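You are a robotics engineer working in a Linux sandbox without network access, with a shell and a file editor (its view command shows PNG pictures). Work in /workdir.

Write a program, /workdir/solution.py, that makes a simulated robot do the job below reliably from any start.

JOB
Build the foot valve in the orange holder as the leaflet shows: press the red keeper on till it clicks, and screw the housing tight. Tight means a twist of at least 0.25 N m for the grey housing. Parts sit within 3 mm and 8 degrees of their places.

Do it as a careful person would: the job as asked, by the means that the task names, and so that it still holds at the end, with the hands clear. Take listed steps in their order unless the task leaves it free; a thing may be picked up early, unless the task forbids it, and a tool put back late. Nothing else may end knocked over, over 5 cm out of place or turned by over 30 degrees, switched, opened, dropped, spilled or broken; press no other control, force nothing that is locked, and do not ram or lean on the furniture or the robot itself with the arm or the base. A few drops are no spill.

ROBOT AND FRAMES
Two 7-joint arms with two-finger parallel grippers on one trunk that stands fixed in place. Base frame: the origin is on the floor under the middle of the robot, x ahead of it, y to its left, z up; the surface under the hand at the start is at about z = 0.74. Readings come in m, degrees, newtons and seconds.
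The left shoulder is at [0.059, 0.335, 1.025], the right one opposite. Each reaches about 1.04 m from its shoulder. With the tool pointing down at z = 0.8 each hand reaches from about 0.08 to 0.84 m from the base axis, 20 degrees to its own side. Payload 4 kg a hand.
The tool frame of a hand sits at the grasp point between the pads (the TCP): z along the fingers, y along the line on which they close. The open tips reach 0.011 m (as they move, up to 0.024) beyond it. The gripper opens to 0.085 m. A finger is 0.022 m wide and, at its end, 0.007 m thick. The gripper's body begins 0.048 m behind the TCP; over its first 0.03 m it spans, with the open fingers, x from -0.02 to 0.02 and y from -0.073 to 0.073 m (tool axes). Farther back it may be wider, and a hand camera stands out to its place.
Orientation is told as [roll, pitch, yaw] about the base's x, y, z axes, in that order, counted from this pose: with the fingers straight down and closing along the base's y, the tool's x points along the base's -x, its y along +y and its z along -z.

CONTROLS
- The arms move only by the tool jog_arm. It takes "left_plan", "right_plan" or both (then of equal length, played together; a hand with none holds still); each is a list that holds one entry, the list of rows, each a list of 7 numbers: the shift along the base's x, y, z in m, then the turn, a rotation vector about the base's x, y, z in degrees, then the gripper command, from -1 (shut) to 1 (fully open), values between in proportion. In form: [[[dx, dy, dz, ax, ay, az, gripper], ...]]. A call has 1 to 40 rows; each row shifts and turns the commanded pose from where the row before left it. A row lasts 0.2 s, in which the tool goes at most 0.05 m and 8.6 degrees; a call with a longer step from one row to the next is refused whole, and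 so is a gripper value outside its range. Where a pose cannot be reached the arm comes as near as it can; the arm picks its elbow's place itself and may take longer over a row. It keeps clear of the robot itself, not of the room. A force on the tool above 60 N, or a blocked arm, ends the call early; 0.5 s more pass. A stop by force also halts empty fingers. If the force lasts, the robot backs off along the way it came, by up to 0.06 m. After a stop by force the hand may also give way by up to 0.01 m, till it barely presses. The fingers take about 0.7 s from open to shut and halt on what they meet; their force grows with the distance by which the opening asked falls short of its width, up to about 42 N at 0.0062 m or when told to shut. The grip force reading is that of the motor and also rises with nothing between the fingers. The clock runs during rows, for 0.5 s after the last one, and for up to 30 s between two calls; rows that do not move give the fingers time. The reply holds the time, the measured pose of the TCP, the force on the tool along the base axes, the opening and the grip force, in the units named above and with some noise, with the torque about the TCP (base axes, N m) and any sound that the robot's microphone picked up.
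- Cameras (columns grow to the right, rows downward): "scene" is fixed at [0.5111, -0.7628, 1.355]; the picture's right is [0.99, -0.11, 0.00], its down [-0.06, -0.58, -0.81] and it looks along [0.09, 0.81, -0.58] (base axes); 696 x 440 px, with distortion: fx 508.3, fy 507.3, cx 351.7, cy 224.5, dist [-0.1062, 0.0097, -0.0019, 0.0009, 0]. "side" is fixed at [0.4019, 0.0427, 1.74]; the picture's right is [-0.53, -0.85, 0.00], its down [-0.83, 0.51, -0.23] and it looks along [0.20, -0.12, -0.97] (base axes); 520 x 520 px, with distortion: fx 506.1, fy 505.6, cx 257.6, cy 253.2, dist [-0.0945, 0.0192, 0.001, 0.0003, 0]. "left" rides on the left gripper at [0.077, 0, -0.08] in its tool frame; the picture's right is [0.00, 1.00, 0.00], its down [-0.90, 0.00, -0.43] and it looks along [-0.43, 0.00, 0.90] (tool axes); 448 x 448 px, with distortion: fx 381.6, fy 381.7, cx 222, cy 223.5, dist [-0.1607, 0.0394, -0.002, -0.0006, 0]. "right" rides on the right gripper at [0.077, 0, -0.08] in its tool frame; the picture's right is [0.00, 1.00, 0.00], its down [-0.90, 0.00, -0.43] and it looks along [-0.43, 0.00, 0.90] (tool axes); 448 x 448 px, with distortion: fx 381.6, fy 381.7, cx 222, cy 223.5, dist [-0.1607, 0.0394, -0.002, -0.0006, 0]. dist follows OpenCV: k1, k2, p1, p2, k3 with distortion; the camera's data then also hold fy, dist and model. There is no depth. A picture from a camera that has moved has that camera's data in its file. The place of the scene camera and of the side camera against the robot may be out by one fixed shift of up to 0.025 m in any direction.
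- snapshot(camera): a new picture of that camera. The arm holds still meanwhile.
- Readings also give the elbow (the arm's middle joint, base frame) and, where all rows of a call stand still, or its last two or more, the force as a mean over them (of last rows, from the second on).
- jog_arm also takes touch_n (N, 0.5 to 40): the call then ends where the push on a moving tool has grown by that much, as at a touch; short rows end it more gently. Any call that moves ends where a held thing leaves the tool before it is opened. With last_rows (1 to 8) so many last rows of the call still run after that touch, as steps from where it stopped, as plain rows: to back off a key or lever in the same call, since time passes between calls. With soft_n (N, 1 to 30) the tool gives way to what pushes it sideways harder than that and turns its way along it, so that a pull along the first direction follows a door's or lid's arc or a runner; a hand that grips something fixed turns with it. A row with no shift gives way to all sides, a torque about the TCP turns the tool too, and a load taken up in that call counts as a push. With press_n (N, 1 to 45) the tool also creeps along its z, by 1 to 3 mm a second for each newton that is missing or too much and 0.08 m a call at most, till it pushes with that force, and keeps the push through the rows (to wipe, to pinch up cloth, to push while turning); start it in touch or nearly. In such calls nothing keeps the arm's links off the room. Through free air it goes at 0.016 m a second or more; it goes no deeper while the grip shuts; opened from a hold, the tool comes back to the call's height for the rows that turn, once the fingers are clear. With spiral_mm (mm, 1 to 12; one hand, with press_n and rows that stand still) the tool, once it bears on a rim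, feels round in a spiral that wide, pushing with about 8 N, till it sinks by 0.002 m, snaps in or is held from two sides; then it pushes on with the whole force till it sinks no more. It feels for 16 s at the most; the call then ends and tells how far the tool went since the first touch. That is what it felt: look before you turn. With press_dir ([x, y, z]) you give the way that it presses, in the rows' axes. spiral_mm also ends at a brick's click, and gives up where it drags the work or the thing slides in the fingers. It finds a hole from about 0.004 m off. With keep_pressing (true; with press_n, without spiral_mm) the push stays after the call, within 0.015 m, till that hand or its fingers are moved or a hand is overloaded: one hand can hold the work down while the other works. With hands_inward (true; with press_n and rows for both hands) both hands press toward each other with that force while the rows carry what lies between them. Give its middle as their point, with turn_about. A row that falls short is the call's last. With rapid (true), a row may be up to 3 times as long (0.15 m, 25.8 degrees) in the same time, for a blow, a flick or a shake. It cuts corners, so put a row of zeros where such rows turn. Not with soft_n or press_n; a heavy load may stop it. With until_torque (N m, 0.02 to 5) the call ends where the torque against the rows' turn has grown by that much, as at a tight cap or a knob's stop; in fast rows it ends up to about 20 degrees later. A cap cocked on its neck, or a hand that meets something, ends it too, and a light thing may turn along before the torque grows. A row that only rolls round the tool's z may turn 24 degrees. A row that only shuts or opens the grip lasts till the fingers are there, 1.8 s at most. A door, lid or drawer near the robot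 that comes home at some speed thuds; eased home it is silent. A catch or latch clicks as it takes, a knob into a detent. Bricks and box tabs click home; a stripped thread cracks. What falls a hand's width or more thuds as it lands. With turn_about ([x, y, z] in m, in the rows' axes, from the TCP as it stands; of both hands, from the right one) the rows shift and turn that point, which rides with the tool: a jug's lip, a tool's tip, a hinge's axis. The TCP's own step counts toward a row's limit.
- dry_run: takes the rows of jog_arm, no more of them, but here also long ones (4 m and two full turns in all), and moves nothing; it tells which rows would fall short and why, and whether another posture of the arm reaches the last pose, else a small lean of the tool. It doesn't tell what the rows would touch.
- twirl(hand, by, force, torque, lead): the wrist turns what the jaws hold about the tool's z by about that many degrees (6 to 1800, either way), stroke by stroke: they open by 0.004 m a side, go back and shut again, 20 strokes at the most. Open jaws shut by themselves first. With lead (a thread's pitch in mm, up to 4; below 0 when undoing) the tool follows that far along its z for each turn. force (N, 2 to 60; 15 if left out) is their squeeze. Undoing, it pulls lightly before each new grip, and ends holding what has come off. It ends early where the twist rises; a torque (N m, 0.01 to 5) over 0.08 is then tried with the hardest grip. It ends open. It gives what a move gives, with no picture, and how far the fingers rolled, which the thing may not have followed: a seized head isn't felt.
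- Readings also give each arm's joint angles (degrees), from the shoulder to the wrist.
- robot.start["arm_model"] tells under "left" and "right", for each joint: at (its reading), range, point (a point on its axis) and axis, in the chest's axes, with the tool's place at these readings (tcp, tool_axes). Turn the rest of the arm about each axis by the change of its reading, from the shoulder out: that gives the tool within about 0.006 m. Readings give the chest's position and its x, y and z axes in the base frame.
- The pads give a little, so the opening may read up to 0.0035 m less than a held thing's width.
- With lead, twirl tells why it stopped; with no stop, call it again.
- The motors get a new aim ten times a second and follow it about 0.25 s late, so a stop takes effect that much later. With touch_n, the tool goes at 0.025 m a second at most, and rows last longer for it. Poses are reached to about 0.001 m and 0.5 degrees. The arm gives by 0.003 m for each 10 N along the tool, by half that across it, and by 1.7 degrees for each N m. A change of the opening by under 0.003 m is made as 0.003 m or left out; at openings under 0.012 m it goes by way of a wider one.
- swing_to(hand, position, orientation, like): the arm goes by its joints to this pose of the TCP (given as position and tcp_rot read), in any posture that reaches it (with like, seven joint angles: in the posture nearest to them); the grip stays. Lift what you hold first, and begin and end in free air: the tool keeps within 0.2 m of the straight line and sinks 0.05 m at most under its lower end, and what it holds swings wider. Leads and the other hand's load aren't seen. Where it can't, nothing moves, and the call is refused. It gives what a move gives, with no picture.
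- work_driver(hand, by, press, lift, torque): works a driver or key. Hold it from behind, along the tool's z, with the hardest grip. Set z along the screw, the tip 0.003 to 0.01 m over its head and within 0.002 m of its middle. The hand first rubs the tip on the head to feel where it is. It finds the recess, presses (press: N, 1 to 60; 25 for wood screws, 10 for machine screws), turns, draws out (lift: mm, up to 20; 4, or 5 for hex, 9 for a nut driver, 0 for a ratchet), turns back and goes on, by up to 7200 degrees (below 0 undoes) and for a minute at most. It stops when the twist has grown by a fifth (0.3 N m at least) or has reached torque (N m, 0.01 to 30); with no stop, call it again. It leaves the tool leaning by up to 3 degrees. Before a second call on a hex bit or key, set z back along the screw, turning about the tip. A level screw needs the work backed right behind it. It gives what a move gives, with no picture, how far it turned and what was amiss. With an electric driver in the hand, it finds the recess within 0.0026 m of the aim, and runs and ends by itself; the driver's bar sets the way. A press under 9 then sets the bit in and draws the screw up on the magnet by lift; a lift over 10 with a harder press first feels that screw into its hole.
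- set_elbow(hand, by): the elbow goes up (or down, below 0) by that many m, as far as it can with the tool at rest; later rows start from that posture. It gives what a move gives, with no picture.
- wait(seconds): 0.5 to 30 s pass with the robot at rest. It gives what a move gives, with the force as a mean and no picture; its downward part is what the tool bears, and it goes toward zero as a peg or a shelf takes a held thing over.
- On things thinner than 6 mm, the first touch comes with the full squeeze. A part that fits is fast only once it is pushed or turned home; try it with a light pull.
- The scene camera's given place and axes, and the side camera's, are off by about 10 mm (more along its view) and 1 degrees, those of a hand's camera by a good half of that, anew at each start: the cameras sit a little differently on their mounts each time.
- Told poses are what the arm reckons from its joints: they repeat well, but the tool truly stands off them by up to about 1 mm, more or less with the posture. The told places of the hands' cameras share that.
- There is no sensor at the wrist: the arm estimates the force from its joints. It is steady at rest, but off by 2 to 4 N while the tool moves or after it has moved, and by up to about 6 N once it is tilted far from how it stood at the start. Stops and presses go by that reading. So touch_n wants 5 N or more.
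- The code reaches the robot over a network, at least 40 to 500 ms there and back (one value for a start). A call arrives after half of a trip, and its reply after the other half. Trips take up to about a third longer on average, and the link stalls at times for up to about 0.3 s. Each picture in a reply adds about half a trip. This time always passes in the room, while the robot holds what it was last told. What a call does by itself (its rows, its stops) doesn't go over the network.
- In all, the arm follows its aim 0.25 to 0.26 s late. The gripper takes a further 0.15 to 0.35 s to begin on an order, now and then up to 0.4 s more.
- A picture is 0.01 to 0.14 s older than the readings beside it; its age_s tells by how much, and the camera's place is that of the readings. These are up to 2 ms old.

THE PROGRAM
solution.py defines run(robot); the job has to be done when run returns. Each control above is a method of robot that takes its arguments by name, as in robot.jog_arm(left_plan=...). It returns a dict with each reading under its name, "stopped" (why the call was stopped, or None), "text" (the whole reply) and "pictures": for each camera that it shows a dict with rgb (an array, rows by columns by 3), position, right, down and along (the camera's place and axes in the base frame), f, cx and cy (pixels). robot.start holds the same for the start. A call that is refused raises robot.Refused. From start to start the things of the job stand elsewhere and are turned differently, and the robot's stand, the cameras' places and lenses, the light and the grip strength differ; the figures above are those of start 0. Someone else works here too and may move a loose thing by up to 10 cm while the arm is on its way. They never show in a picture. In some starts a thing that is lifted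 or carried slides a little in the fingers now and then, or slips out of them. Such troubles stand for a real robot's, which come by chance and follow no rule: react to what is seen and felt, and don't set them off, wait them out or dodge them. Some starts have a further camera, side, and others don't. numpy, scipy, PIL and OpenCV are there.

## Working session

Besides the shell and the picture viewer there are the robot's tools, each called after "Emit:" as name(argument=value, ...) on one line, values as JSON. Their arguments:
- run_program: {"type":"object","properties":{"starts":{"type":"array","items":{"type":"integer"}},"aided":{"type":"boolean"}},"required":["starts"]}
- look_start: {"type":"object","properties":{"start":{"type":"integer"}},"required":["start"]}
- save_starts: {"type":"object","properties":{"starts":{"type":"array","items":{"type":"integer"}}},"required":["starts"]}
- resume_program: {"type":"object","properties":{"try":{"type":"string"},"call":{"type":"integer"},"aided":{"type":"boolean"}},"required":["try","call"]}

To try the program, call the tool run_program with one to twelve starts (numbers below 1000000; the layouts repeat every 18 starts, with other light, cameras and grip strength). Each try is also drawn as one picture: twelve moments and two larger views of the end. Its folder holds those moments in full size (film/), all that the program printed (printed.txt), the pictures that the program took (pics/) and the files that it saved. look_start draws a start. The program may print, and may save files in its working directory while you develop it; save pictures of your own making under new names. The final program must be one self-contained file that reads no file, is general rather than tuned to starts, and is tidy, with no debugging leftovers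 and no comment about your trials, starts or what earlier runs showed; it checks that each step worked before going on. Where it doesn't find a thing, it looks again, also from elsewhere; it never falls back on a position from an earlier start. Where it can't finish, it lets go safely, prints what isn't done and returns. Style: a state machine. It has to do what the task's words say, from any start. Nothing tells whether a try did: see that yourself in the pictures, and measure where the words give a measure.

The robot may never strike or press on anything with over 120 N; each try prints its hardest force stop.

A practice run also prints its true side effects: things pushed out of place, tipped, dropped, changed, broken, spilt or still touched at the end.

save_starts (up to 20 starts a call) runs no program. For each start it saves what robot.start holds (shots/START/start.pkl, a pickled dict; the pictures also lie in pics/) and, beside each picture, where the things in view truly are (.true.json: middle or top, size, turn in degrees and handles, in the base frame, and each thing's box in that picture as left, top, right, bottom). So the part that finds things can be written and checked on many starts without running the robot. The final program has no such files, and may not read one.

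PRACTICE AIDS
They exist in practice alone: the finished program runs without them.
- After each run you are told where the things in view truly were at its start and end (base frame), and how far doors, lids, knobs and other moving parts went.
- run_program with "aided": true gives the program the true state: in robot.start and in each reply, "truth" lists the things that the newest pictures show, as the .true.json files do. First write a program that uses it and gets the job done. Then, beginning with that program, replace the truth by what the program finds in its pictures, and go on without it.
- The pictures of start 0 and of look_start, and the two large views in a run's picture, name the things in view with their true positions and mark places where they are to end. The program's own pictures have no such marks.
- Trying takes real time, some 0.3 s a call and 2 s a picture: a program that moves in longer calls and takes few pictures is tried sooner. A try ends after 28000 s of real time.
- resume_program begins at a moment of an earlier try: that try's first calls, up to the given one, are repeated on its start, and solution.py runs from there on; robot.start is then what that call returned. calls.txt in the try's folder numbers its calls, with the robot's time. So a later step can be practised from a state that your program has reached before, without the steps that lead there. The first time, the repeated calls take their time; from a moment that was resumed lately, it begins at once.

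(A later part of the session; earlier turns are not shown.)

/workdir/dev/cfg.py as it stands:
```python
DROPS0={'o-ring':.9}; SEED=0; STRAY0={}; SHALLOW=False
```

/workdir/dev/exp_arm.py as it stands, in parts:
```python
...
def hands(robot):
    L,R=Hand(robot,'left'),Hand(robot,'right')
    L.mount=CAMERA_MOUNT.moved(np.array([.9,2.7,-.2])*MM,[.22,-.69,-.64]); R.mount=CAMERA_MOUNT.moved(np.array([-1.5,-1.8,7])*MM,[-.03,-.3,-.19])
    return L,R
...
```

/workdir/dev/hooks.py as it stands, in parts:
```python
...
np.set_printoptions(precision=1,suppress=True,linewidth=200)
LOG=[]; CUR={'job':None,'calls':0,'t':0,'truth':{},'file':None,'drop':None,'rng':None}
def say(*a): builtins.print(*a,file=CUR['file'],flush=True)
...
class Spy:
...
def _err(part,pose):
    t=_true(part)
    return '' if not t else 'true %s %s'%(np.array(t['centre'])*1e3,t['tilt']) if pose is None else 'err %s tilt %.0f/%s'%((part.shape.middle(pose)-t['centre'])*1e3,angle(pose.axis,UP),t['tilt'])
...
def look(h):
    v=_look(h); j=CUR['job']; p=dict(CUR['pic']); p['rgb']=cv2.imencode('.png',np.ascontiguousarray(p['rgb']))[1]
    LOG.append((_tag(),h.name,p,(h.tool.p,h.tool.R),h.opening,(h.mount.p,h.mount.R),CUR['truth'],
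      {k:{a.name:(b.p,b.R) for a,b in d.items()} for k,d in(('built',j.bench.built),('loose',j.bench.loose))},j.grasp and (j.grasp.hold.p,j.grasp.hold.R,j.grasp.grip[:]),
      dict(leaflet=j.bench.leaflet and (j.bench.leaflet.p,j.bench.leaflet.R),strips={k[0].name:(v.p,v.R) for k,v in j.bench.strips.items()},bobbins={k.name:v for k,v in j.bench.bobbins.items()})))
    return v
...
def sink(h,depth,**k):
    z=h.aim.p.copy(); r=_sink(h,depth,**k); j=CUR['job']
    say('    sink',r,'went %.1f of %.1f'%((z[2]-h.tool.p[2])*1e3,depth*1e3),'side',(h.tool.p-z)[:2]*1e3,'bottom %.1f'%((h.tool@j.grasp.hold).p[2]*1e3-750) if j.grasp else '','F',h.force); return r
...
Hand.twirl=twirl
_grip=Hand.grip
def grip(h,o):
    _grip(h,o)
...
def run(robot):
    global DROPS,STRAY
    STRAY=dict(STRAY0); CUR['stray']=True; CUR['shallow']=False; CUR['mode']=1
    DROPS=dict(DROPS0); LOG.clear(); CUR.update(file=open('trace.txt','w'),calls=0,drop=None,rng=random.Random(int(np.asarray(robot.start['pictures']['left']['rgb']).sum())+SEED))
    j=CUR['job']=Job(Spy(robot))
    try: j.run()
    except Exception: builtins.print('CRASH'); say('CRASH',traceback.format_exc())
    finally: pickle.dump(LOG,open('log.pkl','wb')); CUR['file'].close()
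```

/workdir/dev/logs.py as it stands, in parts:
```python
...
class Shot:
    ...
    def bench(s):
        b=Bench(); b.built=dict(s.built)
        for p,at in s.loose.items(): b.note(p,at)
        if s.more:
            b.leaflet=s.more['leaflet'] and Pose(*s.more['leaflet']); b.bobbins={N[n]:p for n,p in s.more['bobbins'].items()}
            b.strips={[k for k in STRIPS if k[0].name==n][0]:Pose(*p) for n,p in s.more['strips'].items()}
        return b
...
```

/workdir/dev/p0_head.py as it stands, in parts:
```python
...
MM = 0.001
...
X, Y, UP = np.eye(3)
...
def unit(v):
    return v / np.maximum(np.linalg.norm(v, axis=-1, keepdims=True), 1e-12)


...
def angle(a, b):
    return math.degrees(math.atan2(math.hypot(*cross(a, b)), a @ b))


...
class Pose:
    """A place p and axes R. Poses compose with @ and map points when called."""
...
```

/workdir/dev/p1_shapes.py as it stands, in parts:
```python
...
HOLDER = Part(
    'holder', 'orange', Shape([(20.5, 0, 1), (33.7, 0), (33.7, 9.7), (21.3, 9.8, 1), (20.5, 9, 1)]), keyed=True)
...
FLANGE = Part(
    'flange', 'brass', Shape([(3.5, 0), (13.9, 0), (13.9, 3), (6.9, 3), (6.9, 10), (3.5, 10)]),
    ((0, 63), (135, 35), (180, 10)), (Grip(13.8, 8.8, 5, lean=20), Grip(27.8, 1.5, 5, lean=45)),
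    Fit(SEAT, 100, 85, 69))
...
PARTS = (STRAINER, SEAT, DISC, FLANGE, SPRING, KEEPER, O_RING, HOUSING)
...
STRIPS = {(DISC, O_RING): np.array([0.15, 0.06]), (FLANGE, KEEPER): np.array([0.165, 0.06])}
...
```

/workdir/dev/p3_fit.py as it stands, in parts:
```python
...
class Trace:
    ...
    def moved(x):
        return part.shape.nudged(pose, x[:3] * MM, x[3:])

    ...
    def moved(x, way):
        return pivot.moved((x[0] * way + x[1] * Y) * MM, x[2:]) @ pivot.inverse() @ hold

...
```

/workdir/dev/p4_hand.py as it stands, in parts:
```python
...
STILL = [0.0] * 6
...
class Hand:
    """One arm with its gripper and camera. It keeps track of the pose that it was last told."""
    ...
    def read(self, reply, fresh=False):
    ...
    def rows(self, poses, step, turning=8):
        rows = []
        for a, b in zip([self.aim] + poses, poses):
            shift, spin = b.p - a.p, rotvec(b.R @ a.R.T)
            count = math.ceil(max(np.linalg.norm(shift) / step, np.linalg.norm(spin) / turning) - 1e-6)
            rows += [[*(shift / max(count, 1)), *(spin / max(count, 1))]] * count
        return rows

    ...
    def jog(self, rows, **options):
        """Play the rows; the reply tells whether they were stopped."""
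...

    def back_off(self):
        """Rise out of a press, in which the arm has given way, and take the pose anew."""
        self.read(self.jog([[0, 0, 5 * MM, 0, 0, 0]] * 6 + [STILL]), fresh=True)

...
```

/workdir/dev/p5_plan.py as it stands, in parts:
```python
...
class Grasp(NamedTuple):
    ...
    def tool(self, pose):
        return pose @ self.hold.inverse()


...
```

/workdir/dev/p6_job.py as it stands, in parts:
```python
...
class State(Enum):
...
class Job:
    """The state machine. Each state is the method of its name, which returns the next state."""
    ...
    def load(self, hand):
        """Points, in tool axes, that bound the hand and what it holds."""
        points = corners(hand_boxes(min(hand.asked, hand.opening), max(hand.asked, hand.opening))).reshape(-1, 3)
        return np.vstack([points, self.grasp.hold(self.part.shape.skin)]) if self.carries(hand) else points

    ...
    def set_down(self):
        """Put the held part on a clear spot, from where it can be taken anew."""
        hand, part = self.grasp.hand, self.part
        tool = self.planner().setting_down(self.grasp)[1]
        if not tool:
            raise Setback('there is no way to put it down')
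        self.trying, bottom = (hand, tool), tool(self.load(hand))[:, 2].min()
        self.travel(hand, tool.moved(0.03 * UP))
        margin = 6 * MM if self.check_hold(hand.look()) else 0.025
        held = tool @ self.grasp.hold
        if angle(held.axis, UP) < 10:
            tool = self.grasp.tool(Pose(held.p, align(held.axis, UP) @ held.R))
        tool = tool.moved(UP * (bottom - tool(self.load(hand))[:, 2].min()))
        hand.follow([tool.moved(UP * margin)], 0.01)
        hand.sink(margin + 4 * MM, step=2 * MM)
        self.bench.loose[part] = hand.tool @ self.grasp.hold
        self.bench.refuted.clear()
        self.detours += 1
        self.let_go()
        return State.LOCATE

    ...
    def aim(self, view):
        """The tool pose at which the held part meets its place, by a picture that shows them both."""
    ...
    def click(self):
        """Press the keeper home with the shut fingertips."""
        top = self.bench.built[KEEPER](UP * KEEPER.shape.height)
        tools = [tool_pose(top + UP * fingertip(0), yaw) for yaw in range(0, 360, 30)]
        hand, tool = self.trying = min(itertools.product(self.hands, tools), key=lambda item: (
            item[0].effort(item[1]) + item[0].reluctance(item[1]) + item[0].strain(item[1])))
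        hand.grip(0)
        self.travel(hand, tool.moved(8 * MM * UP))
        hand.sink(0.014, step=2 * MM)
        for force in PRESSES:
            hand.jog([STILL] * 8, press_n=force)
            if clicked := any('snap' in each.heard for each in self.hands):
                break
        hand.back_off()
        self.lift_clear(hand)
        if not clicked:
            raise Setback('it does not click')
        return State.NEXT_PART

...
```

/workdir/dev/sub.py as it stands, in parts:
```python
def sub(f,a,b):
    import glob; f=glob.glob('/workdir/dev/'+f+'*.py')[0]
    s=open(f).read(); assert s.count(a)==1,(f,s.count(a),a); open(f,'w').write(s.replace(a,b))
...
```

```bash
cd /workdir; grep -H "find #.* flange" runs/*/trace.txt | grep -E "tilt [0-9]+/(1[0-9][0-9]|[4-9][0-9])" | grep -v 037_start247 | cut -c1-170 | head -60; echo; for p in strainer seat disc spring keeper housing; do echo $p; grep -h "find #.* $p" runs/*/trace.txt | grep -oE "tilt [0-9]+/[0-9]+" | cut -d/ -f2 | sort -n | uniq -c | tr '\n' ';' | tr -s ' '; echo; done
```

```text
strainer
 92 0; 1 25; 20 82;
seat
 99 0; 4 112;
disc
 75 0; 20 180;
spring
 66 0; 30 90; 6 180;
keeper
 71 0; 3 90; 12 180;
housing
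 70 0; 2 13; 4 89; 81 90; 3 103;
```

```bash
cd /workdir; grep -H "find #.* flange" runs/*/trace.txt | grep -v 037_start247 | grep -vE "\], [0-9]\)" | cut -c1-170 | head -40; ls runs | wc -l;  grep -h "find #.* flange" runs/*/trace.txt | grep -oE "tilt [0-9]+/[0-9]+" | cut -d/ -f2 | sort -n | uniq -c | tr '\n' ';' | tr -s ' '
```

```text
runs/029_start10/trace.txt:    find #59 flange ('1.83', [716.0, -78.0, 749.0], 23) err [-0.6  0.6 -1.5] tilt 23/21
runs/033_start229/trace.txt:    find #81 flange None true [ 481. -517.  745.] 0
runs/033_start229/trace.txt:    find #83 flange None true [ 481. -517.  745.] 0
runs/033_start3/trace.txt:    find #44 flange None true [ 619. -500.  745.] 0
runs/033_start3/trace.txt:    find #46 flange None true [ 619. -500.  745.] 0
runs/033_start6/trace.txt:    find #70 flange None true [ 526. -568.  745.] 0
runs/033_start6/trace.txt:    find #72 flange None true [ 526. -568.  745.] 0
134
 73 0; 4 21; 13 180;
```

```bash
cd /workdir; cat dev/p3_fit.py
```

```text
# ---------------------------------------------------------------- fitting shapes to pictures

COLOURS = {
    'orange': lambda v: ramp(v.ruddy, 0.3, 0.6),
    'red': lambda v: ramp(v.ruddy, 0.4, 0.8),
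    'blue': lambda v: ramp(v.cool, 0.45, 0.85),
    'brass': lambda v: (ramp(1.3 * np.maximum(v.light - 1.15, 0) - v.cool - v.ruddy, 0.14, 0.3)
                        * ramp(v.ruddy, 0.5, 0.3)),
    'grey': lambda v: np.maximum(ramp(v.cool, 0.15, 0.4) * ramp(v.cool, 1.0, 0.8), v.mask('black')),
    'white': lambda v: ramp(v.cool, 0.08, 0.28) * ramp(v.cool, 0.8, 0.6) * ramp(v.light, 0.3, 0.55),
    'black': lambda v: ramp(v.light, 0.55, 0.35) * ramp(v.cool - v.light, -0.58, -0.32) * ramp(v.cool, 0.8, 0.6),
    'steel': lambda v: ramp(v.cool, 0.8, 0.6) * np.maximum(
        ramp(v.cool, 0.06, 0.26),
        ramp(v.cool, 0, 0.08) * ramp(v.cool - cv2.GaussianBlur(v.cool, (0, 0), 10), 0.03, 0.16)),
    'wood': lambda v: ramp(abs(v.cool + 0.12), 0.37, 0.22) * ramp(abs(v.ruddy), 0.3, 0.2) * ramp(v.light, 0.45, 0.6),
}


def ranked(items):
    """The tuples by their first entry, a score, the highest first."""
    return sorted(items, key=lambda item: -item[0])


def best_of(items):
    return ranked(items)[0]


def hidden(points, eye, cover):
    """Which points the parts, given as (part, pose), hide from the eye."""
    blocked = np.zeros(len(points), bool)
    for part, pose in cover:
        local = pose.inverse()
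        blocked |= part.shape.blocks(local(points), unit(local(eye) - local(points)))
    return blocked


class Trace:
    """The edges that a view should show of a part, and how well the picture bears them out."""

    def __init__(self, view, part, pose, cover=()):
        self.view, self.colour, self.pose, self.shape = view, part.colour, pose, part.shape
        shape, eye = part.shape, view.camera.p
        sight = unit(shape.middle(pose) - eye)
        self.cover = [(other, at) for other, at in cover
                      if np.linalg.norm(cross(other.shape.middle(at) - eye, sight)) < other.shape.bulk + shape.bulk]
        index, border = shape.edges(pose.inverse()(eye))
        seen = self.visible(pose(shape.middles[index]))
        self.seen = seen.mean() if len(seen) else 0.0
        index, self.border = index[seen], border[seen]
        self.points = shape.middles[index]
        self.uv = view.project(pose(self.points))
        along = view.project(pose(self.points + 0.1 * MM * shape.tangents[index])) - self.uv
        outward = view.project(pose(self.points + 0.1 * MM * shape.outward[index])) - self.uv
        self.normals = unit(along)[:, ::-1] * [1, -1]
        self.normals *= np.where((self.normals * outward).sum(1, keepdims=True) < 0, -1, 1)
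        self.weights = np.linalg.norm(along, axis=1) * shape.lengths[index] / (0.1 * MM)

    def visible(self, points):
        return self.view.shows(points) & ~hidden(points, self.view.camera.p, self.cover)

    def evidence(self, shifts, blur):
        """For each edge piece and each of its shifts: the contrast, and the likeness to that edge."""
        du, dv = (sample(slope, self.uv[:, None] + shifts) for slope in self.view.slopes(self.colour, blur))
        nu, nv = self.normals.T[:, :, None, None]
        across, along = du * nu + dv * nv, dv * nu - du * nv
        contrast = np.linalg.norm(across[..., :3], axis=2) - 0.5 * np.linalg.norm(along[..., :3], axis=2)
        contrast = np.maximum(contrast, 0)
        step = np.maximum(-across[..., 3] - 0.5 * np.abs(along[..., 3]), 0)
        return contrast, 0.6 * (contrast / (contrast + 0.04) + self.border[:, None] * step / (step + 0.1))

    def skin(self):
        """Where the shape's visible surface lies in the picture, and each spot's share of it."""
        points = self.pose(self.shape.skin)
        sight = unit(self.view.camera.p - points)
        share = ((self.shape.skin_normals @ self.pose.R.T) * sight).sum(1)
        seen = np.flatnonzero(share > 0.2)
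        lifted = self.shape.skin[seen] + 0.3 * MM * self.shape.skin_normals[seen]
        seen = seen[~self.shape.blocks(lifted, sight[seen] @ self.pose.R) & self.visible(points[seen])]
        return self.view.project(points[seen]), share[seen]

    def scores(self, shifts, blur):
        """For each shift of the whole shape: its edges found, and its colour in it but not round it."""
        uv, share = self.skin()
        if self.border.sum() < 5 or len(uv) < 3:
            return np.zeros(len(shifts))
        mask = self.view.mask(self.colour)
        evidence = self.evidence(shifts, blur)[1]
        outline = np.average(evidence[self.border], axis=0, weights=self.weights[self.border])
        inner = self.weights * ~self.border
        details = inner @ (evidence - 0.15) / max(self.weights[self.border].sum(), inner.sum() / 1.5)
        fill = np.average(sample(mask, uv[:, None] + shifts), axis=0, weights=share)
        around = (self.uv + (2.5 + blur) * self.normals)[self.border]
        spill = np.average(sample(mask, around[:, None] + shifts), axis=0, weights=self.weights[self.border])
        return outline + details + 0.5 * (fill - spill)

    def score(self):
        return self.scores(np.zeros((1, 2)), 1.0)[0]

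    def search(self, reach, normal):
        """The best score within reach (m), and the pose slid there in the plane with that normal."""
        view, middle = self.view, self.shape.middle(self.pose)
        pixels = reach * view.focal[0] / np.linalg.norm(middle - view.camera.p)
        line = np.linspace(-pixels, pixels, 2 * min(10, math.ceil(pixels / 1.5)) + 1)
        shifts = np.array([shift for shift in itertools.product(line, line) if np.hypot(*shift) <= pixels])
        scores = self.scores(shifts, 1.0 if line[1] - line[0] < 2 else 2.0)
        ray = view.ray(view.project(middle) + shifts[scores.argmax()])[0]
        found = view.camera.p + ray * ((middle - view.camera.p) @ normal) / (ray @ normal)
        return scores.max(), self.pose.moved(found - middle)

    def match(self, window):
        """Seek each edge piece along its normal: where it is found, and with what weight."""
        offsets = np.linspace(-window, window, 41)
        contrast, evidence = self.evidence(offsets[:, None] * self.normals[:, None], 1.0)
        best = (evidence * (1 - 0.3 * (offsets / window) ** 2)).argmax(1)
        rows = np.arange(len(best))
        for _ in range(round(30 / window)):
            nearby = np.clip(best[:, None] + [0, -1, 1], 0, len(offsets) - 1)
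            best = nearby[rows, contrast[rows[:, None], nearby].argmax(1)]
        peaked = (best > 0) & (best < len(offsets) - 1)
        return self.uv + offsets[best, None] * self.normals, peaked * evidence[rows, best] ** 2 * self.weights


def adjust(spreads, scene, windows=(4, 2.5, 1.5), traces=None):
    """Find the unknowns for which the scene's parts lie best on the pictures' edges.

    scene(unknowns) lists (view, part, pose, cover); each unknown is expected within its spread of
    zero. Traces that are known to lie on their edges may be given to start from.
    """
    spreads = np.array(spreads, float)
    x = np.zeros(len(spreads))
    for window in windows:
        traces = traces or [Trace(*item) for item in scene(x * spreads)]
        used = [k for k, trace in enumerate(traces) if len(trace.uv)]
        if not used:
            break
        found, weights = zip(*(traces[k].match(window) for k in used))
        weights = np.concatenate(weights) * 0.3

        def misses(at):
            items = scene(at * spreads)
            return np.concatenate([
                ((items[k][0].project(items[k][2](traces[k].points)) - uv) * traces[k].normals).sum(1)
                for k, uv in zip(used, found)])

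        miss = misses(x)
        slopes = np.stack([(misses(x + 1e-3 * e) - miss) / 1e-3 for e in np.eye(len(x))], 1)
        step, trust = np.zeros(len(x)), weights
        for _ in range(8):
            step = -np.linalg.solve(slopes.T @ (trust[:, None] * slopes) + np.eye(len(x)),
                                    slopes.T @ (trust * miss) + x)
            trust = weights / (1 + ((miss + slopes @ step) / (0.4 * window)) ** 2)
        x, traces = x + step, None
    return x * spreads


def refine(part, pose, views, cover=(), place=3, height=0.01, tilt=0.01):
    """Fit a pose to the views; its place, height and tilt may be off by about so many mm and degrees."""
    spin = 6 if part.keyed or abs(pose.axis[2]) < 0.95 else 0.01

    def moved(x):
        return part.shape.nudged(pose, x[:3] * MM, x[3:])

    spreads = [place, place, height, tilt, tilt, spin]
    return moved(adjust(spreads, lambda x: [(view, part, moved(x), cover) for view in views]))


def centred(part, pose, views):
    """A lying coil, top toward the robot, moved across to the middle of its colour: its sides are ragged."""
    pose = part.shape.nudged(pose, 0, 180 * UP * (pose.axis[0] > 0))
    across = unit(cross(UP, pose.axis))
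    offsets = np.linspace(-1.8, 1.8, 37) * part.shape.radius
    points = pose(np.linspace(0.15, 0.85, 9)[:, None] * UP * part.shape.height)[:, None] + offsets[:, None] * across
    profile = sum(sample(view.mask(part.colour), view.project(points)).mean(0) for view in views)
    return pose.moved(across * np.average(offsets, weights=profile ** 2 + 1e-6))


def rating(part, pose, views, cover=(), slack=0.0):
    """How well the views that take in the part's place show it there, give or take the slack."""
    traces = [Trace(view, part, pose, cover) for view in views]
    traces = [trace for trace in traces if trace.seen > 0.3]
    total = sum(trace.seen * (trace.search(slack, UP)[0] if slack else trace.score()) for trace in traces)
    return 1.15 * total / (sum(trace.seen for trace in traces) + 0.3)


def clutter(part, place, views, cover):
    """What share of the ground round a part at the place looks like neither wood nor a known part."""
    around = np.radians(np.arange(0, 360, 15))
    ring = np.c_[np.cos(around), np.sin(around), 0 * around]
    points = np.vstack([place + ring * (part.shape.bulk + gap * MM) for gap in (8, 16)])
    wood = [sample(view.mask('wood'), view.project(points)[None])[0][
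                view.shows(points) & ~hidden(points, view.camera.p, cover)]
            for view in views if view.shows(place[None])[0]]
    wood = np.concatenate(wood + [[0]])
    return 1 - wood.mean()


def patches(view, part):
    """Spots of the part's colour and size, the plainest first: their middles and long axes in the picture."""
    shape, mask = part.shape, view.mask(part.colour)
    scale = view.focal[0] / np.linalg.norm(view.at_height(view.centre, STRIP_TOP)[0] - view.camera.p)
    inner, outer = 0.018 * scale if part is O_RING else 0, shape.radius * scale
    reach = math.ceil(max(1.5 * outer, 0.6 * shape.height * scale) + 3)
    offsets = np.mgrid[-reach:reach + 1, -reach:reach + 1][::-1]
    radius = np.hypot(*offsets)
    on = (radius >= inner) & (radius <= outer)
    off = (radius <= reach) & ((radius > outer + 2) | (radius < inner - 2))
    response = cv2.filter2D(mask, -1, on / on.sum() - off / off.sum(), borderType=cv2.BORDER_REPLICATE)
    rows, columns = np.nonzero((response > 0.1) & (response >= cv2.dilate(response, np.ones((reach, reach)))))
    for k in np.argsort(-response[rows, columns]):
        spot = np.array([columns[k], rows[k]], float)
        if not view.shows(view.at_height(spot, STRIP_TOP))[0]:
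            continue
        points = offsets[:, radius <= reach].T
        for _ in range(3 if shape.height > 2 * shape.radius else 1):
            weights = sample(mask, spot + offsets.transpose(1, 2, 0))[radius <= reach] + 1e-4
            middle = np.average(points, axis=0, weights=weights)
            spot = spot + middle * (part is not O_RING)
        yield spot, np.linalg.eigh(np.cov(points.T, aweights=weights))[1][:, 1]


def sightings(view, part, levels, allowed, cover):
    """The likeliest poses in which the part may rest by what one view shows."""
    def open_ground(spot):
        place = view.at_height(spot[0], STRIP_TOP)
        return (allowed(place[0]) and not hidden(place, view.camera.p, cover)[0]
                and clutter(part, place[0], [view], cover) < 0.7)

    def tried(spot, along, tilt, yaw, level):
        height = shape.middle(shape.resting(UP, level, tilt))[2]
        place, ahead = view.at_height([spot, spot + along], height)
        pose = shape.resting(place, level, tilt, yaw + heading(ahead - place) * bool(tilt % 180))
        return Trace(view, part, pose, cover).search(3 * MM + 0.3 * shape.radius, UP)

    shape, found = part.shape, []
    spots = itertools.islice(filter(open_ground, patches(view, part)), 4)
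    for spot, (tilt, _) in itertools.product(spots, part.rests):
        yaws = range(0, 360, 180 if shape.long else 45) if tilt % 180 else (-20, 0, 20) if part.keyed else (0,)
        tries = [best_of(tried(*spot, tilt, yaw, level) for level in levels) for yaw in yaws]
        found += ranked(tries)[:2 if tilt % 180 else 1]
    poses = [pose for score, pose in ranked(found)[:5] if score > 0.3]
    return [best_of(Trace(view, part, shape.nudged(pose, 0, UP * yaw), cover).search(5 * MM, UP)
                    for yaw in (0, -16, 16))[1] if shape.long and abs(pose.axis[2]) < 0.5 else pose for pose in poses]


def distinct(part, poses):
    """The poses without those that are much like an earlier one."""
    kept = []
    for pose in poses:
        if all(np.linalg.norm(part.shape.middle(pose) - part.shape.middle(other)) > 2 * MM
               or np.trace(pose.R @ other.R.T) < 2.93 for other in kept):
            kept.append(pose)
    return kept


def crossing(views, points):
    """Where the lines of sight from two views through their points meet, and by how much they miss."""
    eyes = np.array([view.camera.p for view in views])
    rays = np.array(points) - eyes
    lengths = np.linalg.lstsq(rays.T * [1, -1], eyes[1] - eyes[0], rcond=None)[0]
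    ends = eyes + lengths[:, None] * rays
    return ends.mean(0), np.linalg.norm(ends[1] - ends[0])


def perches(part, views, cover):
    """Poses, the best first, in which a pair of views may show the part, at any height and tilt."""
    shape, found, reach = part.shape, [], 3 * MM + 0.3 * part.shape.radius
    spots = [[view.at_height(spot, TABLE)[0] for spot, _ in itertools.islice(patches(view, part), 3)]
             for view in views]
    places = [crossing(views, pair) for pair in itertools.product(*spots)]
    places = [place for place, miss in places if miss < reach and -reach < place[2] - TABLE < 0.15]
    tilts = range(0, 91 if part.reversible else 181, 15)
    for place, tilt in itertools.product(places[:2], tilts):
        for azimuth in range(0, 360, 30) if tilt % 180 else (-20, 0, 20) if part.keyed else (0,):
            pose = shape.resting(place, 0, tilt, azimuth)
            pose = pose.moved(place - shape.middle(pose))
            scores, slid = zip(*(Trace(view, part, pose, cover).search(reach, UP) for view in views))
            middle, miss = crossing(views, [shape.middle(at) for at in slid])
            found.append((sum(scores) - 100 * miss, pose.moved(middle - place)))
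    return [pose for score, pose in ranked(found)]


def unconfined(part, pose, views, cover):
    """Fit a guess at a part that need not lie flat on anything to the views: its rating, and the pose."""
    for _ in range(3):
        pose = refine(part, pose, views, cover, height=4, tilt=10)
    return rating(part, pose, views, cover), pose


def confirm(part, pose, views, cover):
    """Fit a guess at a resting part to the views: its rating, and the pose."""
    views = [view for view in views if view.shows(part.shape.middle(pose)[None], -20)[0]]
    pose = refine(part, pose, views, cover)
    score = rating(part, pose, views, cover)
    return score, centred(part, pose, views) if views and part is SPRING and pose.axis[2] < 0.5 else pose


def in_hand(part, hold, grip, view, felt=False):
    """Fit the pose, in tool axes, of a held part that may have slid or swung: its rating, and the pose.

    One picture hardly tells how far off a small part is. So a small shift is taken to be across the
    line of sight, a large one to be a slide downward, and either to be level if the height was felt.
    """
    def score(pose):
        return Trace(view, part, view.tool @ pose).search(0.7 * MM, view.camera.axis)[0]

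    if part.keyed:
        hold = max((hold @ Pose(np.zeros(3), turn(UP, yaw)) for yaw in range(-30, 30, 5)), key=score)
    pivot = Pose(hold(UP * grip.height * MM))
    down = unit(view.tool.R[2] * [-1, 0, -1])

    def moved(x, way):
        return pivot.moved((x[0] * way + x[1] * Y) * MM, x[2:]) @ pivot.inverse() @ hold

    def fitted(start, way):
        spreads = [1.5, 0.4, 0.5, 4 if start.any() else 1.5, 2]
        change = adjust(spreads, lambda x: [(view, part, view.tool @ moved(start + x, way), ())])
        pose = moved(start + change, way)
        return Trace(view, part, view.tool @ pose).score(), pose

    still = fitted(np.zeros(5), cross(Y, down if felt else unit(pivot.p - view.mount.p)))
    way = cross(Y, down) if felt else down
    starts = [np.array([slide, 0, 0, swing, 0]) for slide, swing
              in itertools.product((0, -2, 2, -4, 4, 6, 9), (0, -12, 12, -24, 24, -36, 36, -48, 48))]
    start = max(starts, key=lambda x: score(moved(x, way)) - 0.01 * abs(x[0]) - 0.35 * (x[3] != 0))
    shifted = fitted(start, way) if start.any() else still
    return shifted if shifted[0] > still[0] + 0.1 else still


def calibrate(holder, views):
    """Fit the holder's pose and each hand's camera mount to that hand's views of the holder."""
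    owners, traces = [], []
    for k, own in enumerate(views):
        for view in own:
            pose = holder
            for reach in (30 * MM, 6 * MM):
                pose = Trace(view, HOLDER, pose).search(reach, UP)[1]
            trace = Trace(view, HOLDER, refine(HOLDER, pose, [view], height=5))
            if trace.seen > 0.6 and trace.score() > 0.7:
                owners.append(k)
                traces.append(trace)

    def solution(x):
        mounts = [CAMERA_MOUNT.moved(row[:3] * MM, row[3:]) for row in x[3:].reshape(-1, 6)]
        return holder.moved([*x[:2] * MM, 0], UP * x[2]), mounts

    def scene(x):
        pose, mounts = solution(x)
        return [(trace.view.remounted(mounts[k]), HOLDER, pose, ()) for k, trace in zip(owners, traces)]

    spreads = [10, 10, 5] + [6, 6, 6, 0.6, 0.6, 0.6] * len(views)
    return solution(adjust(spreads, scene, (2.5, 3, 2, 1.5), traces))


def find_leaflet(views):
    """The middle of the line on which the leaflet stands, with x pointing to its back; or None."""
    rim = [np.zeros((0, 3))]
    for view in views:
        paper = cv2.morphologyEx((view.mask('white') > 0.5).astype(np.uint8), cv2.MORPH_CLOSE, np.ones((5, 5)))
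        for outline in cv2.findContours(paper, cv2.RETR_EXTERNAL, cv2.CHAIN_APPROX_NONE)[0]:
            if cv2.contourArea(outline) > 2500:
                uv = outline[:, 0]
                points = view.at_height(uv, TABLE)
                behind = sample(paper, view.project(points + 6 * MM * X)[None])[0] > 0
                rim.append(points[behind & view.shows(points, 8) & (points[:, 0] > 0.5)])
    rim, best = np.vstack(rim), (100, None)
    for yaw in range(-45, 46) if len(rim) else ():
        axes = turn(UP, yaw)
        depth, across = (rim @ axes[:, :2]).T
        for front in np.arange(depth.min(), depth.max(), 3 * MM):
            line = across[np.abs(depth - front) < 4 * MM]
            if len(line) > best[0]:
                best = len(line), Pose(axes @ [front, np.percentile(line, [1, 99]).mean(), TABLE], axes)
    return best[1]
```

```bash
cd /workdir; ls dev; cat dev/mk.sh dev/sub.py dev/logs.py; sed -n 255,272p runs/037_start247/calls.txt | cut -c1-150; ls runs/037_start247
```

```text
base.py
calib.pkl
cfg.py
chain.py
data.py
e1.py
e2.py
e3.py
e4.py
e5.py
e6.py
e7.py
e8.py
e9.py
exp_arm.py
g1.py
geo0.py
geo1.py
geo2.py
geo3.py
geo4.py
geo5.py
geofit.py
holders.json
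holders.py
hooks.py
known.pkl
layouts.py
lib.py
logs.py
mc.py
mk.sh
mont.py
old1
p0_head.py
p1_shapes.py
p2_vision.py
p3_fit.py
p4_hand.py
p5_plan.py
p6_job.py
reghand.py
regress.py
regsv.py
showlog.py
solution_dev_031.py
solution_dev_034.py
sub.py
sum.py
svset.py
#!/bin/sh
cd /workdir; if [ "$1" = final ]; then cat dev/p[0-9]*.py > solution.py; else cat dev/p[0-9]*.py dev/hooks.py dev/cfg.py > solution.py; fi; python -c "import solution" && rm -rf __pycache__
def sub(f,a,b):
    import glob; f=glob.glob('/workdir/dev/'+f+'*.py')[0]
    s=open(f).read(); assert s.count(a)==1,(f,s.count(a),a); open(f,'w').write(s.replace(a,b))
def between(f,a,b,new):
    import glob; f=glob.glob('/workdir/dev/'+f+'*.py')[0]
    s=open(f).read(); i=s.index(a); j=s.index(b,i) if b else len(s); open(f,'w').write(s[:i]+new+s[j:])
exec(open('/workdir/dev/lib.py').read())
np.set_printoptions(precision=2,suppress=True,linewidth=180)
N={p.name:p for p in PARTS+(HOLDER,)}
class Shot:
    def __init__(s,l,run,k):
        s.tag,s.hand,s._p,s._t,s.opening,s._m,s.truth,w,g=l[:9]; s.run,s.k=run,k; s.more=l[9] if len(l)>9 else None
        s.part=N.get(s.tag.split('/')[0]); s.state=s.tag.split('/')[1]; s.tool=Pose(*s._t)
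        s.built={N[n]:Pose(*p) for n,p in w['built'].items()}; s.loose={N[n]:Pose(*p) for n,p in w['loose'].items()}
        s.hold=g and Pose(g[0],g[1]); s.grip=g and Grip(*g[2])
    def view(s): return View(dict(s._p,rgb=cv2.imdecode(s._p['rgb'],1)),s.tool,s.opening,Pose(*s._m))
    def true(s,part=None):
        for n,t in s.truth.items():
            if n.endswith((part or s.part).name): return t
    def bench(s):
        b=Bench(); b.built=dict(s.built)
        for p,at in s.loose.items(): b.note(p,at)
        if s.more:
            b.leaflet=s.more['leaflet'] and Pose(*s.more['leaflet']); b.bobbins={N[n]:p for n,p in s.more['bobbins'].items()}
            b.strips={[k for k in STRIPS if k[0].name==n][0]:Pose(*p) for n,p in s.more['strips'].items()}
        return b
def shots(run):
    d=glob.glob('/workdir/runs/'+run)[0]
    return [Shot(l,os.path.basename(d),k) for k,l in enumerate(pickle.load(open(d+'/log.pkl','rb')))]
def runs(pat): return sorted(os.path.basename(os.path.dirname(f)) for f in glob.glob('/workdir/runs/'+pat+'/log.pkl'))
def label(im,t): cv2.putText(im,t,(3,14),0,.45,(255,0,0),1); return im
255 463.1 s snapshot
256 465.0 s jog_arm
257 466.9 s jog_arm
258 469.4 s jog_arm
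259 470.9 s jog_arm
260 473.8 s jog_arm
261 474.1 s dry_run
262 477.1 s jog_arm
263 477.4 s snapshot
264 477.6 s dry_run
265 479.3 s jog_arm
266 479.5 s snapshot
267 489.2 s jog_arm
268 489.4 s dry_run
269 492.1 s jog_arm
270 492.2 s snapshot
271 493.7 s jog_arm
272 495.5 s jog_arm
calls.txt
film
film.png
log.pkl
pics
printed.txt
solution.py
trace.txt
```

```bash
cd /workdir; python - <<'E'
s=open('dev/hooks.py').read()
s=s.replace("""    j=CUR['job']=Job(Spy(robot))
""","""    spy=Spy(robot); spy.start=dict(robot.start)
    if RESUME: spy.start.setdefault('arm_model',pickle.load(open('/workdir/shots/0/start.pkl','rb'))['arm_model'])
    j=CUR['job']=Job(spy)
    if RESUME:
        old=pickle.load(open('/workdir/runs/%s/log.pkl'%RESUME[0],'rb')); l=old[RESUME[1]]; N={p.name:p for p in PARTS+(HOLDER,)}; b=j.bench
        b.built={N[n]:Pose(*p) for n,p in l[7]['built'].items()}; b.loose={N[n]:Pose(*p) for n,p in l[7]['loose'].items()}
        b.leaflet=l[9]['leaflet'] and Pose(*l[9]['leaflet']); b.bobbins={N[n]:p for n,p in l[9]['bobbins'].items()}
        b.strips={[k for k in STRIPS if k[0].name==n][0]:Pose(*p) for n,p in l[9]['strips'].items()}
        for h in j.hands: h.mount=Pose(*[o for o in old if o[1]==h.name][-1][5]); h.asked=h.opening
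        j.todo=list(PARTS[PARTS.index(N[l[0].split('/')[0]]):]); j.state=State.LOCATE; j.detours=1; j.surveys=1
        j.views=[(j.hands[0],j.hands[0].look())]
    if UPTO: j.todo=j.todo[:[p.name for p in j.todo].index(UPTO)+1]
""")
s=s.replace("int(np.asarray(robot.start['pictures']['left']['rgb']).sum())+SEED","int(np.asarray(robot.start.get('pictures',{}).get('left',{}).get('rgb',0)).sum())+SEED")
s=s.replace("LOG=[]; CUR=","DROPS0={}; SEED=0; STRAY0={}; SHALLOW=False; RESUME=None; UPTO=None\nLOG=[]; CUR=")
open('dev/hooks.py','w').write(s)
exec(open('dev/sub.py').read())
sub('p1',"((0, 63), (135, 35), (180, 10))","((0, 63), (135, 3), (180, 10))")
E
echo "RESUME=('037_start247',61); UPTO='flange'; PATIENCE=5" > dev/cfg.py; sh dev/mk.sh
```

```text
(no output)
```

Emit:
resume_program(try="037_start247", call=266, aided=true)

```text
start 247: the program ran to its end; ended at 694 s after 123 calls; force stops 0; side effects: none; picture: runs/038_start247/film.png
truly, at the start (base frame, m): blue strainer middle [0.39, -0.032, 0.769], turned 90.0 degrees; stemmed seat middle [0.62, -0.02, 0.764], turned 158.0 degrees; rubber disc middle [0.586, 0.128, 0.761], turned -79.0 degrees; brass flange middle [0.598, -0.16, 0.764], turned -71.0 degrees; steel spring middle [0.57, -0.357, 0.747], turned 163.0 degrees; black o-ring middle [0.571, 0.202, 0.761], turned -79.0 degrees; red keeper middle [0.634, -0.264, 0.764], turned -71.0 degrees; grey housing middle [0.444, -0.154, 0.766], turned 78.0 degrees; short bobbin strip middle [0.579, 0.165, 0.751], turned -79.0 degrees; long bobbin strip middle [0.616, -0.212, 0.751], turned -71.0 degrees
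truly, at the end (base frame, m): blue strainer middle [0.518, 0.0, 0.779], turned 30.0 degrees; stemmed seat middle [0.519, 0.0, 0.826], turned 159.0 degrees; rubber disc middle [0.519, -0.001, 0.816], turned -78.0 degrees; brass flange middle [0.652, 0.002, 0.748], turned -130.0 degrees; steel spring middle [0.57, -0.357, 0.747], turned 163.0 degrees; black o-ring middle [0.571, 0.202, 0.761], turned -79.0 degrees; red keeper middle [0.634, -0.264, 0.764], turned -71.0 degrees; grey housing middle [0.444, -0.154, 0.766], turned 78.0 degrees
Not done: flange
```

```bash
cd /workdir; cut -c1-170 runs/038_start247/trace.txt
```

```text
flange/LOCATE call 1 t 0 cpu 1
    find #2 flange ('1.52', [650.0, 1.0, 745.0], 180) err [-0.6  1.1  0. ] tilt 180/180
flange/PICK call 7 t 484 cpu 5
    plan right w 27.8  open 46 [130. -15.   0.] phi 165
    sink False went 15.0 of 15.2 side [ 0.2 -0. ]  F [ 0.4 -0.4  0.4]
    closed 27.6 force 24.6 calls 1
    in-hand #4 1.55 [0.2 0.4 0.2] [-0.  -0.9 -0.1] err [-1.5  0.7 -0.2] tilt 179/180
flange/INSERT call 17 t 505 cpu 7
flange/SET_DOWN call 17 t 505 cpu 7
    in-hand #5 1.54 [-0.   0.1 -0. ] [-0.  -0.4 -0. ] err [-1.4  0.6  0.4] tilt 134/135
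    sink False went 7.2 of 10.0 side [ 0.6 -0.4] bottom 0.9 F [-0.5 -0.4  3.9]
flange/LOCATE call 25 t 520 cpu 8
    find #7 flange ('1.53', [650.0, 6.0, 745.0], 180) err [-0.5  0.7 -0. ] tilt 180/180
flange/PICK call 31 t 524 cpu 12
    plan right w 27.8  open 46 [127.4 -15.    0. ] phi 165
    sink False went 15.0 of 15.2 side [0.  0.4]  F [-0.7  1.   0.2]
    closed 27.6 force 25.6 calls 1
    in-hand #9 1.54 [0.6 0.3 0.4] [ 0.  -1.1  0.1] err [-1.4 -0.1 -0.1] tilt 179/180
flange/INSERT call 41 t 544 cpu 15
flange/SET_DOWN call 41 t 544 cpu 15
    in-hand #10 1.54 [-0.  0. -0.] [ 0.  -0.2  0. ] err [-1.5  0.6  0.3] tilt 134/135
    sink False went 6.9 of 10.0 side [-0.1  0. ] bottom 1.3 F [-1.8 -0.5  4. ]
flange/LOCATE call 49 t 559 cpu 15
    find #12 flange ('1.55', [649.0, -1.0, 748.0], 135) err [-1.5  0.1  0.4] tilt 135/134
flange/PICK call 55 t 564 cpu 20
    plan left w 27.8  open 46 [267.  25.   0.] phi 110
    sink False went 24.9 of 25.6 side [-0.5 -0.2]  F [-1.5  1.8  1.4]
    closed 26.7 force 21.1 calls 1
    stop: stopped in row 4 (left hand): the held thing left the tool; the commanded pose is now the measured one @ [650.6   5.1 784.4]
## Setback with the flange: it slipped from the fingers
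flange/LOSE call 65 t 591 cpu 21
flange/RECOVER call 67 t 594 cpu 21
flange/LOCATE call 69 t 598 cpu 21
    find #15 flange ('1.51', [651.0, 7.0, 745.0], 180) err [ 0.6 -0.3 -0. ] tilt 180/180
flange/PICK call 75 t 603 cpu 26
    plan right w 27.8  open 46 [187.9 -15.    0. ] phi 165
    sink False went 15.3 of 15.2 side [0.3 0.2]  F [-0.1 -0.1  0.3]
    closed 27.6 force 29.1 calls 1
    in-hand #17 1.53 [-0.   0.2 -0. ] [ 0.  -0.7  0.1] err [-0.2  0.1  0.5] tilt 179/179
flange/INSERT call 87 t 630 cpu 28
flange/SET_DOWN call 87 t 630 cpu 28
    in-hand #18 1.44 [0.  0.1 0. ] [ 0.  -0.5  0.1] err [-1.2 -0.1  0.4] tilt 134/135
    sink False went 6.3 of 10.0 side [0.6 0.8] bottom 1.8 F [-1.5 -1.7  6.4]
flange/LOCATE call 95 t 646 cpu 28
    find #20 flange ('1.37', [402.0, 203.0, 745.0], 180) 
flange/PICK call 101 t 651 cpu 32
    plan right w 27.8  open 46 [163.6 -15.    0. ] phi 165
    sink False went 15.1 of 15.2 side [0.1 0.1]  F [0.  0.4 0.1]
    closed 27.2 force 25.8 calls 1
    in-hand #22 1.54 [0.  0.3 0. ] [-0.  -0.7 -0. ] err [-0.7 -0.8 -0.5] tilt 179/180
flange/INSERT call 111 t 670 cpu 34
flange/SET_DOWN call 111 t 670 cpu 34
    in-hand #23 1.47 [-1.1  0.  -0.8] [-0.  -0.2 -0. ] err [-0.7 -1.6  1.1] tilt 134/131
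    sink False went 6.1 of 10.0 side [0.6 0.5] bottom 2.6 F [-3.2 -1.1  5.7]
flange/FINISH call 119 t 687 cpu 35
## Not done: flange
```

```bash
cd /workdir; python - <<'E'
exec(open('dev/sub.py').read())
sub('p1',"((0, 63), (135, 3), (180, 10))","((0, 107), (135, 3), (180, 10))")
sub('p6',"""        hand.sink(margin + 4 * MM, step=2 * MM)
        self.bench.loose[part] = hand.tool @ self.grasp.hold
""","""        hand.sink(margin + 4 * MM, step=2 * MM)
        self.bench.loose[part] = held = hand.tool @ self.grasp.hold
        if part is FLANGE and 60 < angle(held.axis, UP) < 120:
            hand.drag(-0.014 * unit(held.axis * [1, 1, 0]))
""")
sub('p4',"""    def back_off(self):""","""    def drag(self, shift):
        \"\"\"Shift the tool while it presses down: a part that stands on its rim rolls over between the pads.\"\"\"
        self.jog(self.rows([self.aim.moved(shift)], MM), press_n=12, press_dir=[0, 0, -1])

    def back_off(self):""")
s=open('dev/hooks.py').read()
s=s.replace("_grip=Hand.grip\n","""_drag=Hand.drag
def drag(h,s):
    p=h.tool.p; _drag(h,s); say('    drag',(h.tool.p-p)*1e3,'F',h.force); h.look(); say('      ',_err(FLANGE,None))
Hand.drag=drag
_grip=Hand.grip
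""")
open('dev/hooks.py','w').write(s)
E
sh dev/mk.sh
```

```text
(no output)
```

Emit:
resume_program(try="037_start247", call=266, aided=true)

```text
start 247: the program ran to its end; ended at 646 s after 88 calls; force stops 0; side effects: none; picture: runs/039_start247/film.png
truly, at the start (base frame, m): blue strainer middle [0.39, -0.032, 0.769], turned 90.0 degrees; stemmed seat middle [0.62, -0.02, 0.764], turned 158.0 degrees; rubber disc middle [0.586, 0.128, 0.761], turned -79.0 degrees; brass flange middle [0.598, -0.16, 0.764], turned -71.0 degrees; steel spring middle [0.57, -0.357, 0.747], turned 163.0 degrees; black o-ring middle [0.571, 0.202, 0.761], turned -79.0 degrees; red keeper middle [0.634, -0.264, 0.764], turned -71.0 degrees; grey housing middle [0.444, -0.154, 0.766], turned 78.0 degrees; short bobbin strip middle [0.579, 0.165, 0.751], turned -79.0 degrees; long bobbin strip middle [0.616, -0.212, 0.751], turned -71.0 degrees
truly, at the end (base frame, m): 
Not done: flange
```

```bash
cd /workdir; cut -c1-170 runs/039_start247/trace.txt
```

```text
flange/LOCATE call 1 t 0 cpu 0
    find #2 flange ('1.52', [650.0, 1.0, 745.0], 180) err [-0.8  0.9 -0. ] tilt 180/180
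flange/PICK call 7 t 484 cpu 5
    plan left w 27.8  open 46 [243.2  25.    0. ] phi 155
    sink False went 15.2 of 15.4 side [0.3 0.2]  F [-1.3  0.4  0.8]
    closed 28.0 force 25.6 calls 1
    in-hand #4 1.62 [0.1 0.2 0.1] [-0.  -0.3  0.1] err [0.8 0.4 0.3] tilt 180/180
flange/INSERT call 19 t 511 cpu 7
flange/SET_DOWN call 19 t 511 cpu 7
    in-hand #5 1.65 [0. 0. 0.] [ 0.   0.2 -0.1] err [ 0.1  0.7 -0.3] tilt 105/105
    sink False went 6.3 of 10.0 side [ 0.3 -1.5] bottom 3.9 F [-1.4 -1.4  6.9]
    drag [ 0.2 12.  -3.7] F [-2.1 -3.9 12.2]
       true [651.   9. 752.] 111
    HELD [-0.3  2.7 -7. ] [ 0.5 -0.   0.1] at [650.4  32.3 771.4] [ 90.  -50.2  -0.1] F [-2.1  0.9  1.5] [-20.0, 82.4, -62.5, 71.1, 17.7, 40.9, 79.3] time: 531.2 left_pos
## Setback with the flange: the left arm was held up
flange/RECOVER call 28 t 531 cpu 7
flange/LOCATE call 30 t 535 cpu 7
    find #8 flange ('1.47', [651.0, -5.0, 745.0], 180) 
flange/PICK call 36 t 541 cpu 12
    plan right w 27.8  open 46 [115.7  25.   -0. ] phi 155
    sink False went 15.3 of 15.4 side [-0.3  0.4]  F [-1.6  0.6  1.3]
    closed 27.6 force 25.1 calls 1
    in-hand #10 1.52 [-0.3  0.3 -0.2] [ 0.  -0.2 -0.3] err [-0.6 -0.2 -0.5] tilt 180/180
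flange/INSERT call 48 t 569 cpu 14
flange/SET_DOWN call 48 t 569 cpu 14
    in-hand #11 1.61 [0.  0.1 0. ] [-0.   0.2  0.2] err [-0.9 -0.3 -0. ] tilt 105/105
    sink False went 6.9 of 10.0 side [ 0.3 -1. ] bottom 3.3 F [ 0.4 -0.1  4.7]
    drag [-10.7   1.1  -2. ] F [ 4.5  0.  10.8]
       true [401. 201. 753.] 93
    HELD [-3.9 -0.8 -7.8] [0.  0.9 0.1] at [376.6 199.5 770.8] [180.  -50.   -0.1] F [-0.8  0.  -1. ] [95.3, 62.1, 24.1, 87.6, 50.3, 38.5, -126.5] time: 587.8 left_positi
## Setback with the flange: the right arm was held up
flange/RECOVER call 57 t 588 cpu 15
flange/LOCATE call 59 t 592 cpu 15
    find #14 flange ('1.44', [417.0, 201.0, 745.0], 180) err [-0.8 -0.3 -0. ] tilt 180/180
flange/PICK call 65 t 598 cpu 19
    plan right w 27.8  open 46 [128.9  25.    0. ] phi 155
    sink False went 15.6 of 15.4 side [-0.2  0. ]  F [-1.2  0.1  0.5]
    closed 27.6 force 28.5 calls 1
    in-hand #16 1.61 [-0.   0.3 -0. ] [-0.   0.   0.3] err [-1.3  0.4  0.2] tilt 180/180
flange/INSERT call 75 t 618 cpu 22
flange/SET_DOWN call 75 t 618 cpu 22
    in-hand #17 1.65 [ 0.  -0.1  0. ] [-0.   0.1  0. ] err [-0.6  0.4  0.5] tilt 105/105
    sink False went 7.5 of 10.0 side [-0.2  0.4] bottom 2.8 F [-3.5 -0.9  4.1]
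    drag [ 0.7 -9.2 -1.8] F [-1.6  4.9 12.1]
       true [651. -10. 753.] 102
    HELD [-0.3 -5.2 -9.1] [-1.  -0.1 -0.6] at [649.8 -33.1 769.5] [269.9 -49.9   0.2] F [-1.3  0.6  0.1] [-20.0, 82.1, -61.9, 71.6, 17.2, 40.3, 79.5] time: 638.2 left_pos
## Setback with the flange: the right arm was held up
flange/FINISH call 84 t 638 cpu 22
## Not done: flange
```

```bash
cd /workdir; python - <<'E'
exec(open('dev/sub.py').read())
sub('p4',"""        self.jog(self.rows([self.aim.moved(shift)], MM), press_n=12, press_dir=[0, 0, -1])
""","""        self.jog([STILL] * 6 + self.rows([self.aim.moved(shift)], MM), press_n=25, press_dir=[0, 0, -1])
        self.back_off(6 * MM)
""")
sub('p4',"def back_off(self):","def back_off(self, height):")
sub('p4',"self.read(self.jog([[0, 0, 5 * MM, 0, 0, 0]] * 6 + [STILL]), fresh=True)","self.read(self.jog(self.rows([self.aim.moved(UP * height)], 5 * MM) + [STILL]), fresh=True)")
sub('p6',"hand.back_off()","hand.back_off(0.03)")
sub('p6',"-0.014 * unit","-0.018 * unit")
E
sh dev/mk.sh
```

```text
(no output)
```

Emit:
resume_program(try="037_start247", call=266, aided=true)

```text
start 247: the program ran to its end; ended at 695 s after 121 calls; force stops 0; side effects: none; picture: runs/040_start247/film.png
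truly, at the start (base frame, m): blue strainer middle [0.39, -0.032, 0.769], turned 90.0 degrees; stemmed seat middle [0.62, -0.02, 0.764], turned 158.0 degrees; rubber disc middle [0.586, 0.128, 0.761], turned -79.0 degrees; brass flange middle [0.598, -0.16, 0.764], turned -71.0 degrees; steel spring middle [0.57, -0.357, 0.747], turned 163.0 degrees; black o-ring middle [0.571, 0.202, 0.761], turned -79.0 degrees; red keeper middle [0.634, -0.264, 0.764], turned -71.0 degrees; grey housing middle [0.444, -0.154, 0.766], turned 78.0 degrees; short bobbin strip middle [0.579, 0.165, 0.751], turned -79.0 degrees; long bobbin strip middle [0.616, -0.212, 0.751], turned -71.0 degrees
truly, at the end (base frame, m): blue strainer middle [0.518, 0.0, 0.779], turned 30.0 degrees; stemmed seat middle [0.519, 0.0, 0.826], turned 159.0 degrees; rubber disc middle [0.519, 0.0, 0.816], turned -78.0 degrees; brass flange middle [0.519, 0.0, 0.824], turned 108.0 degrees; steel spring middle [0.57, -0.357, 0.747], turned 163.0 degrees; black o-ring middle [0.571, 0.202, 0.761], turned -79.0 degrees; red keeper middle [0.634, -0.264, 0.764], turned -71.0 degrees; grey housing middle [0.444, -0.154, 0.766], turned 78.0 degrees
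The foot valve is built: the keeper has clicked and the housing is tig
```

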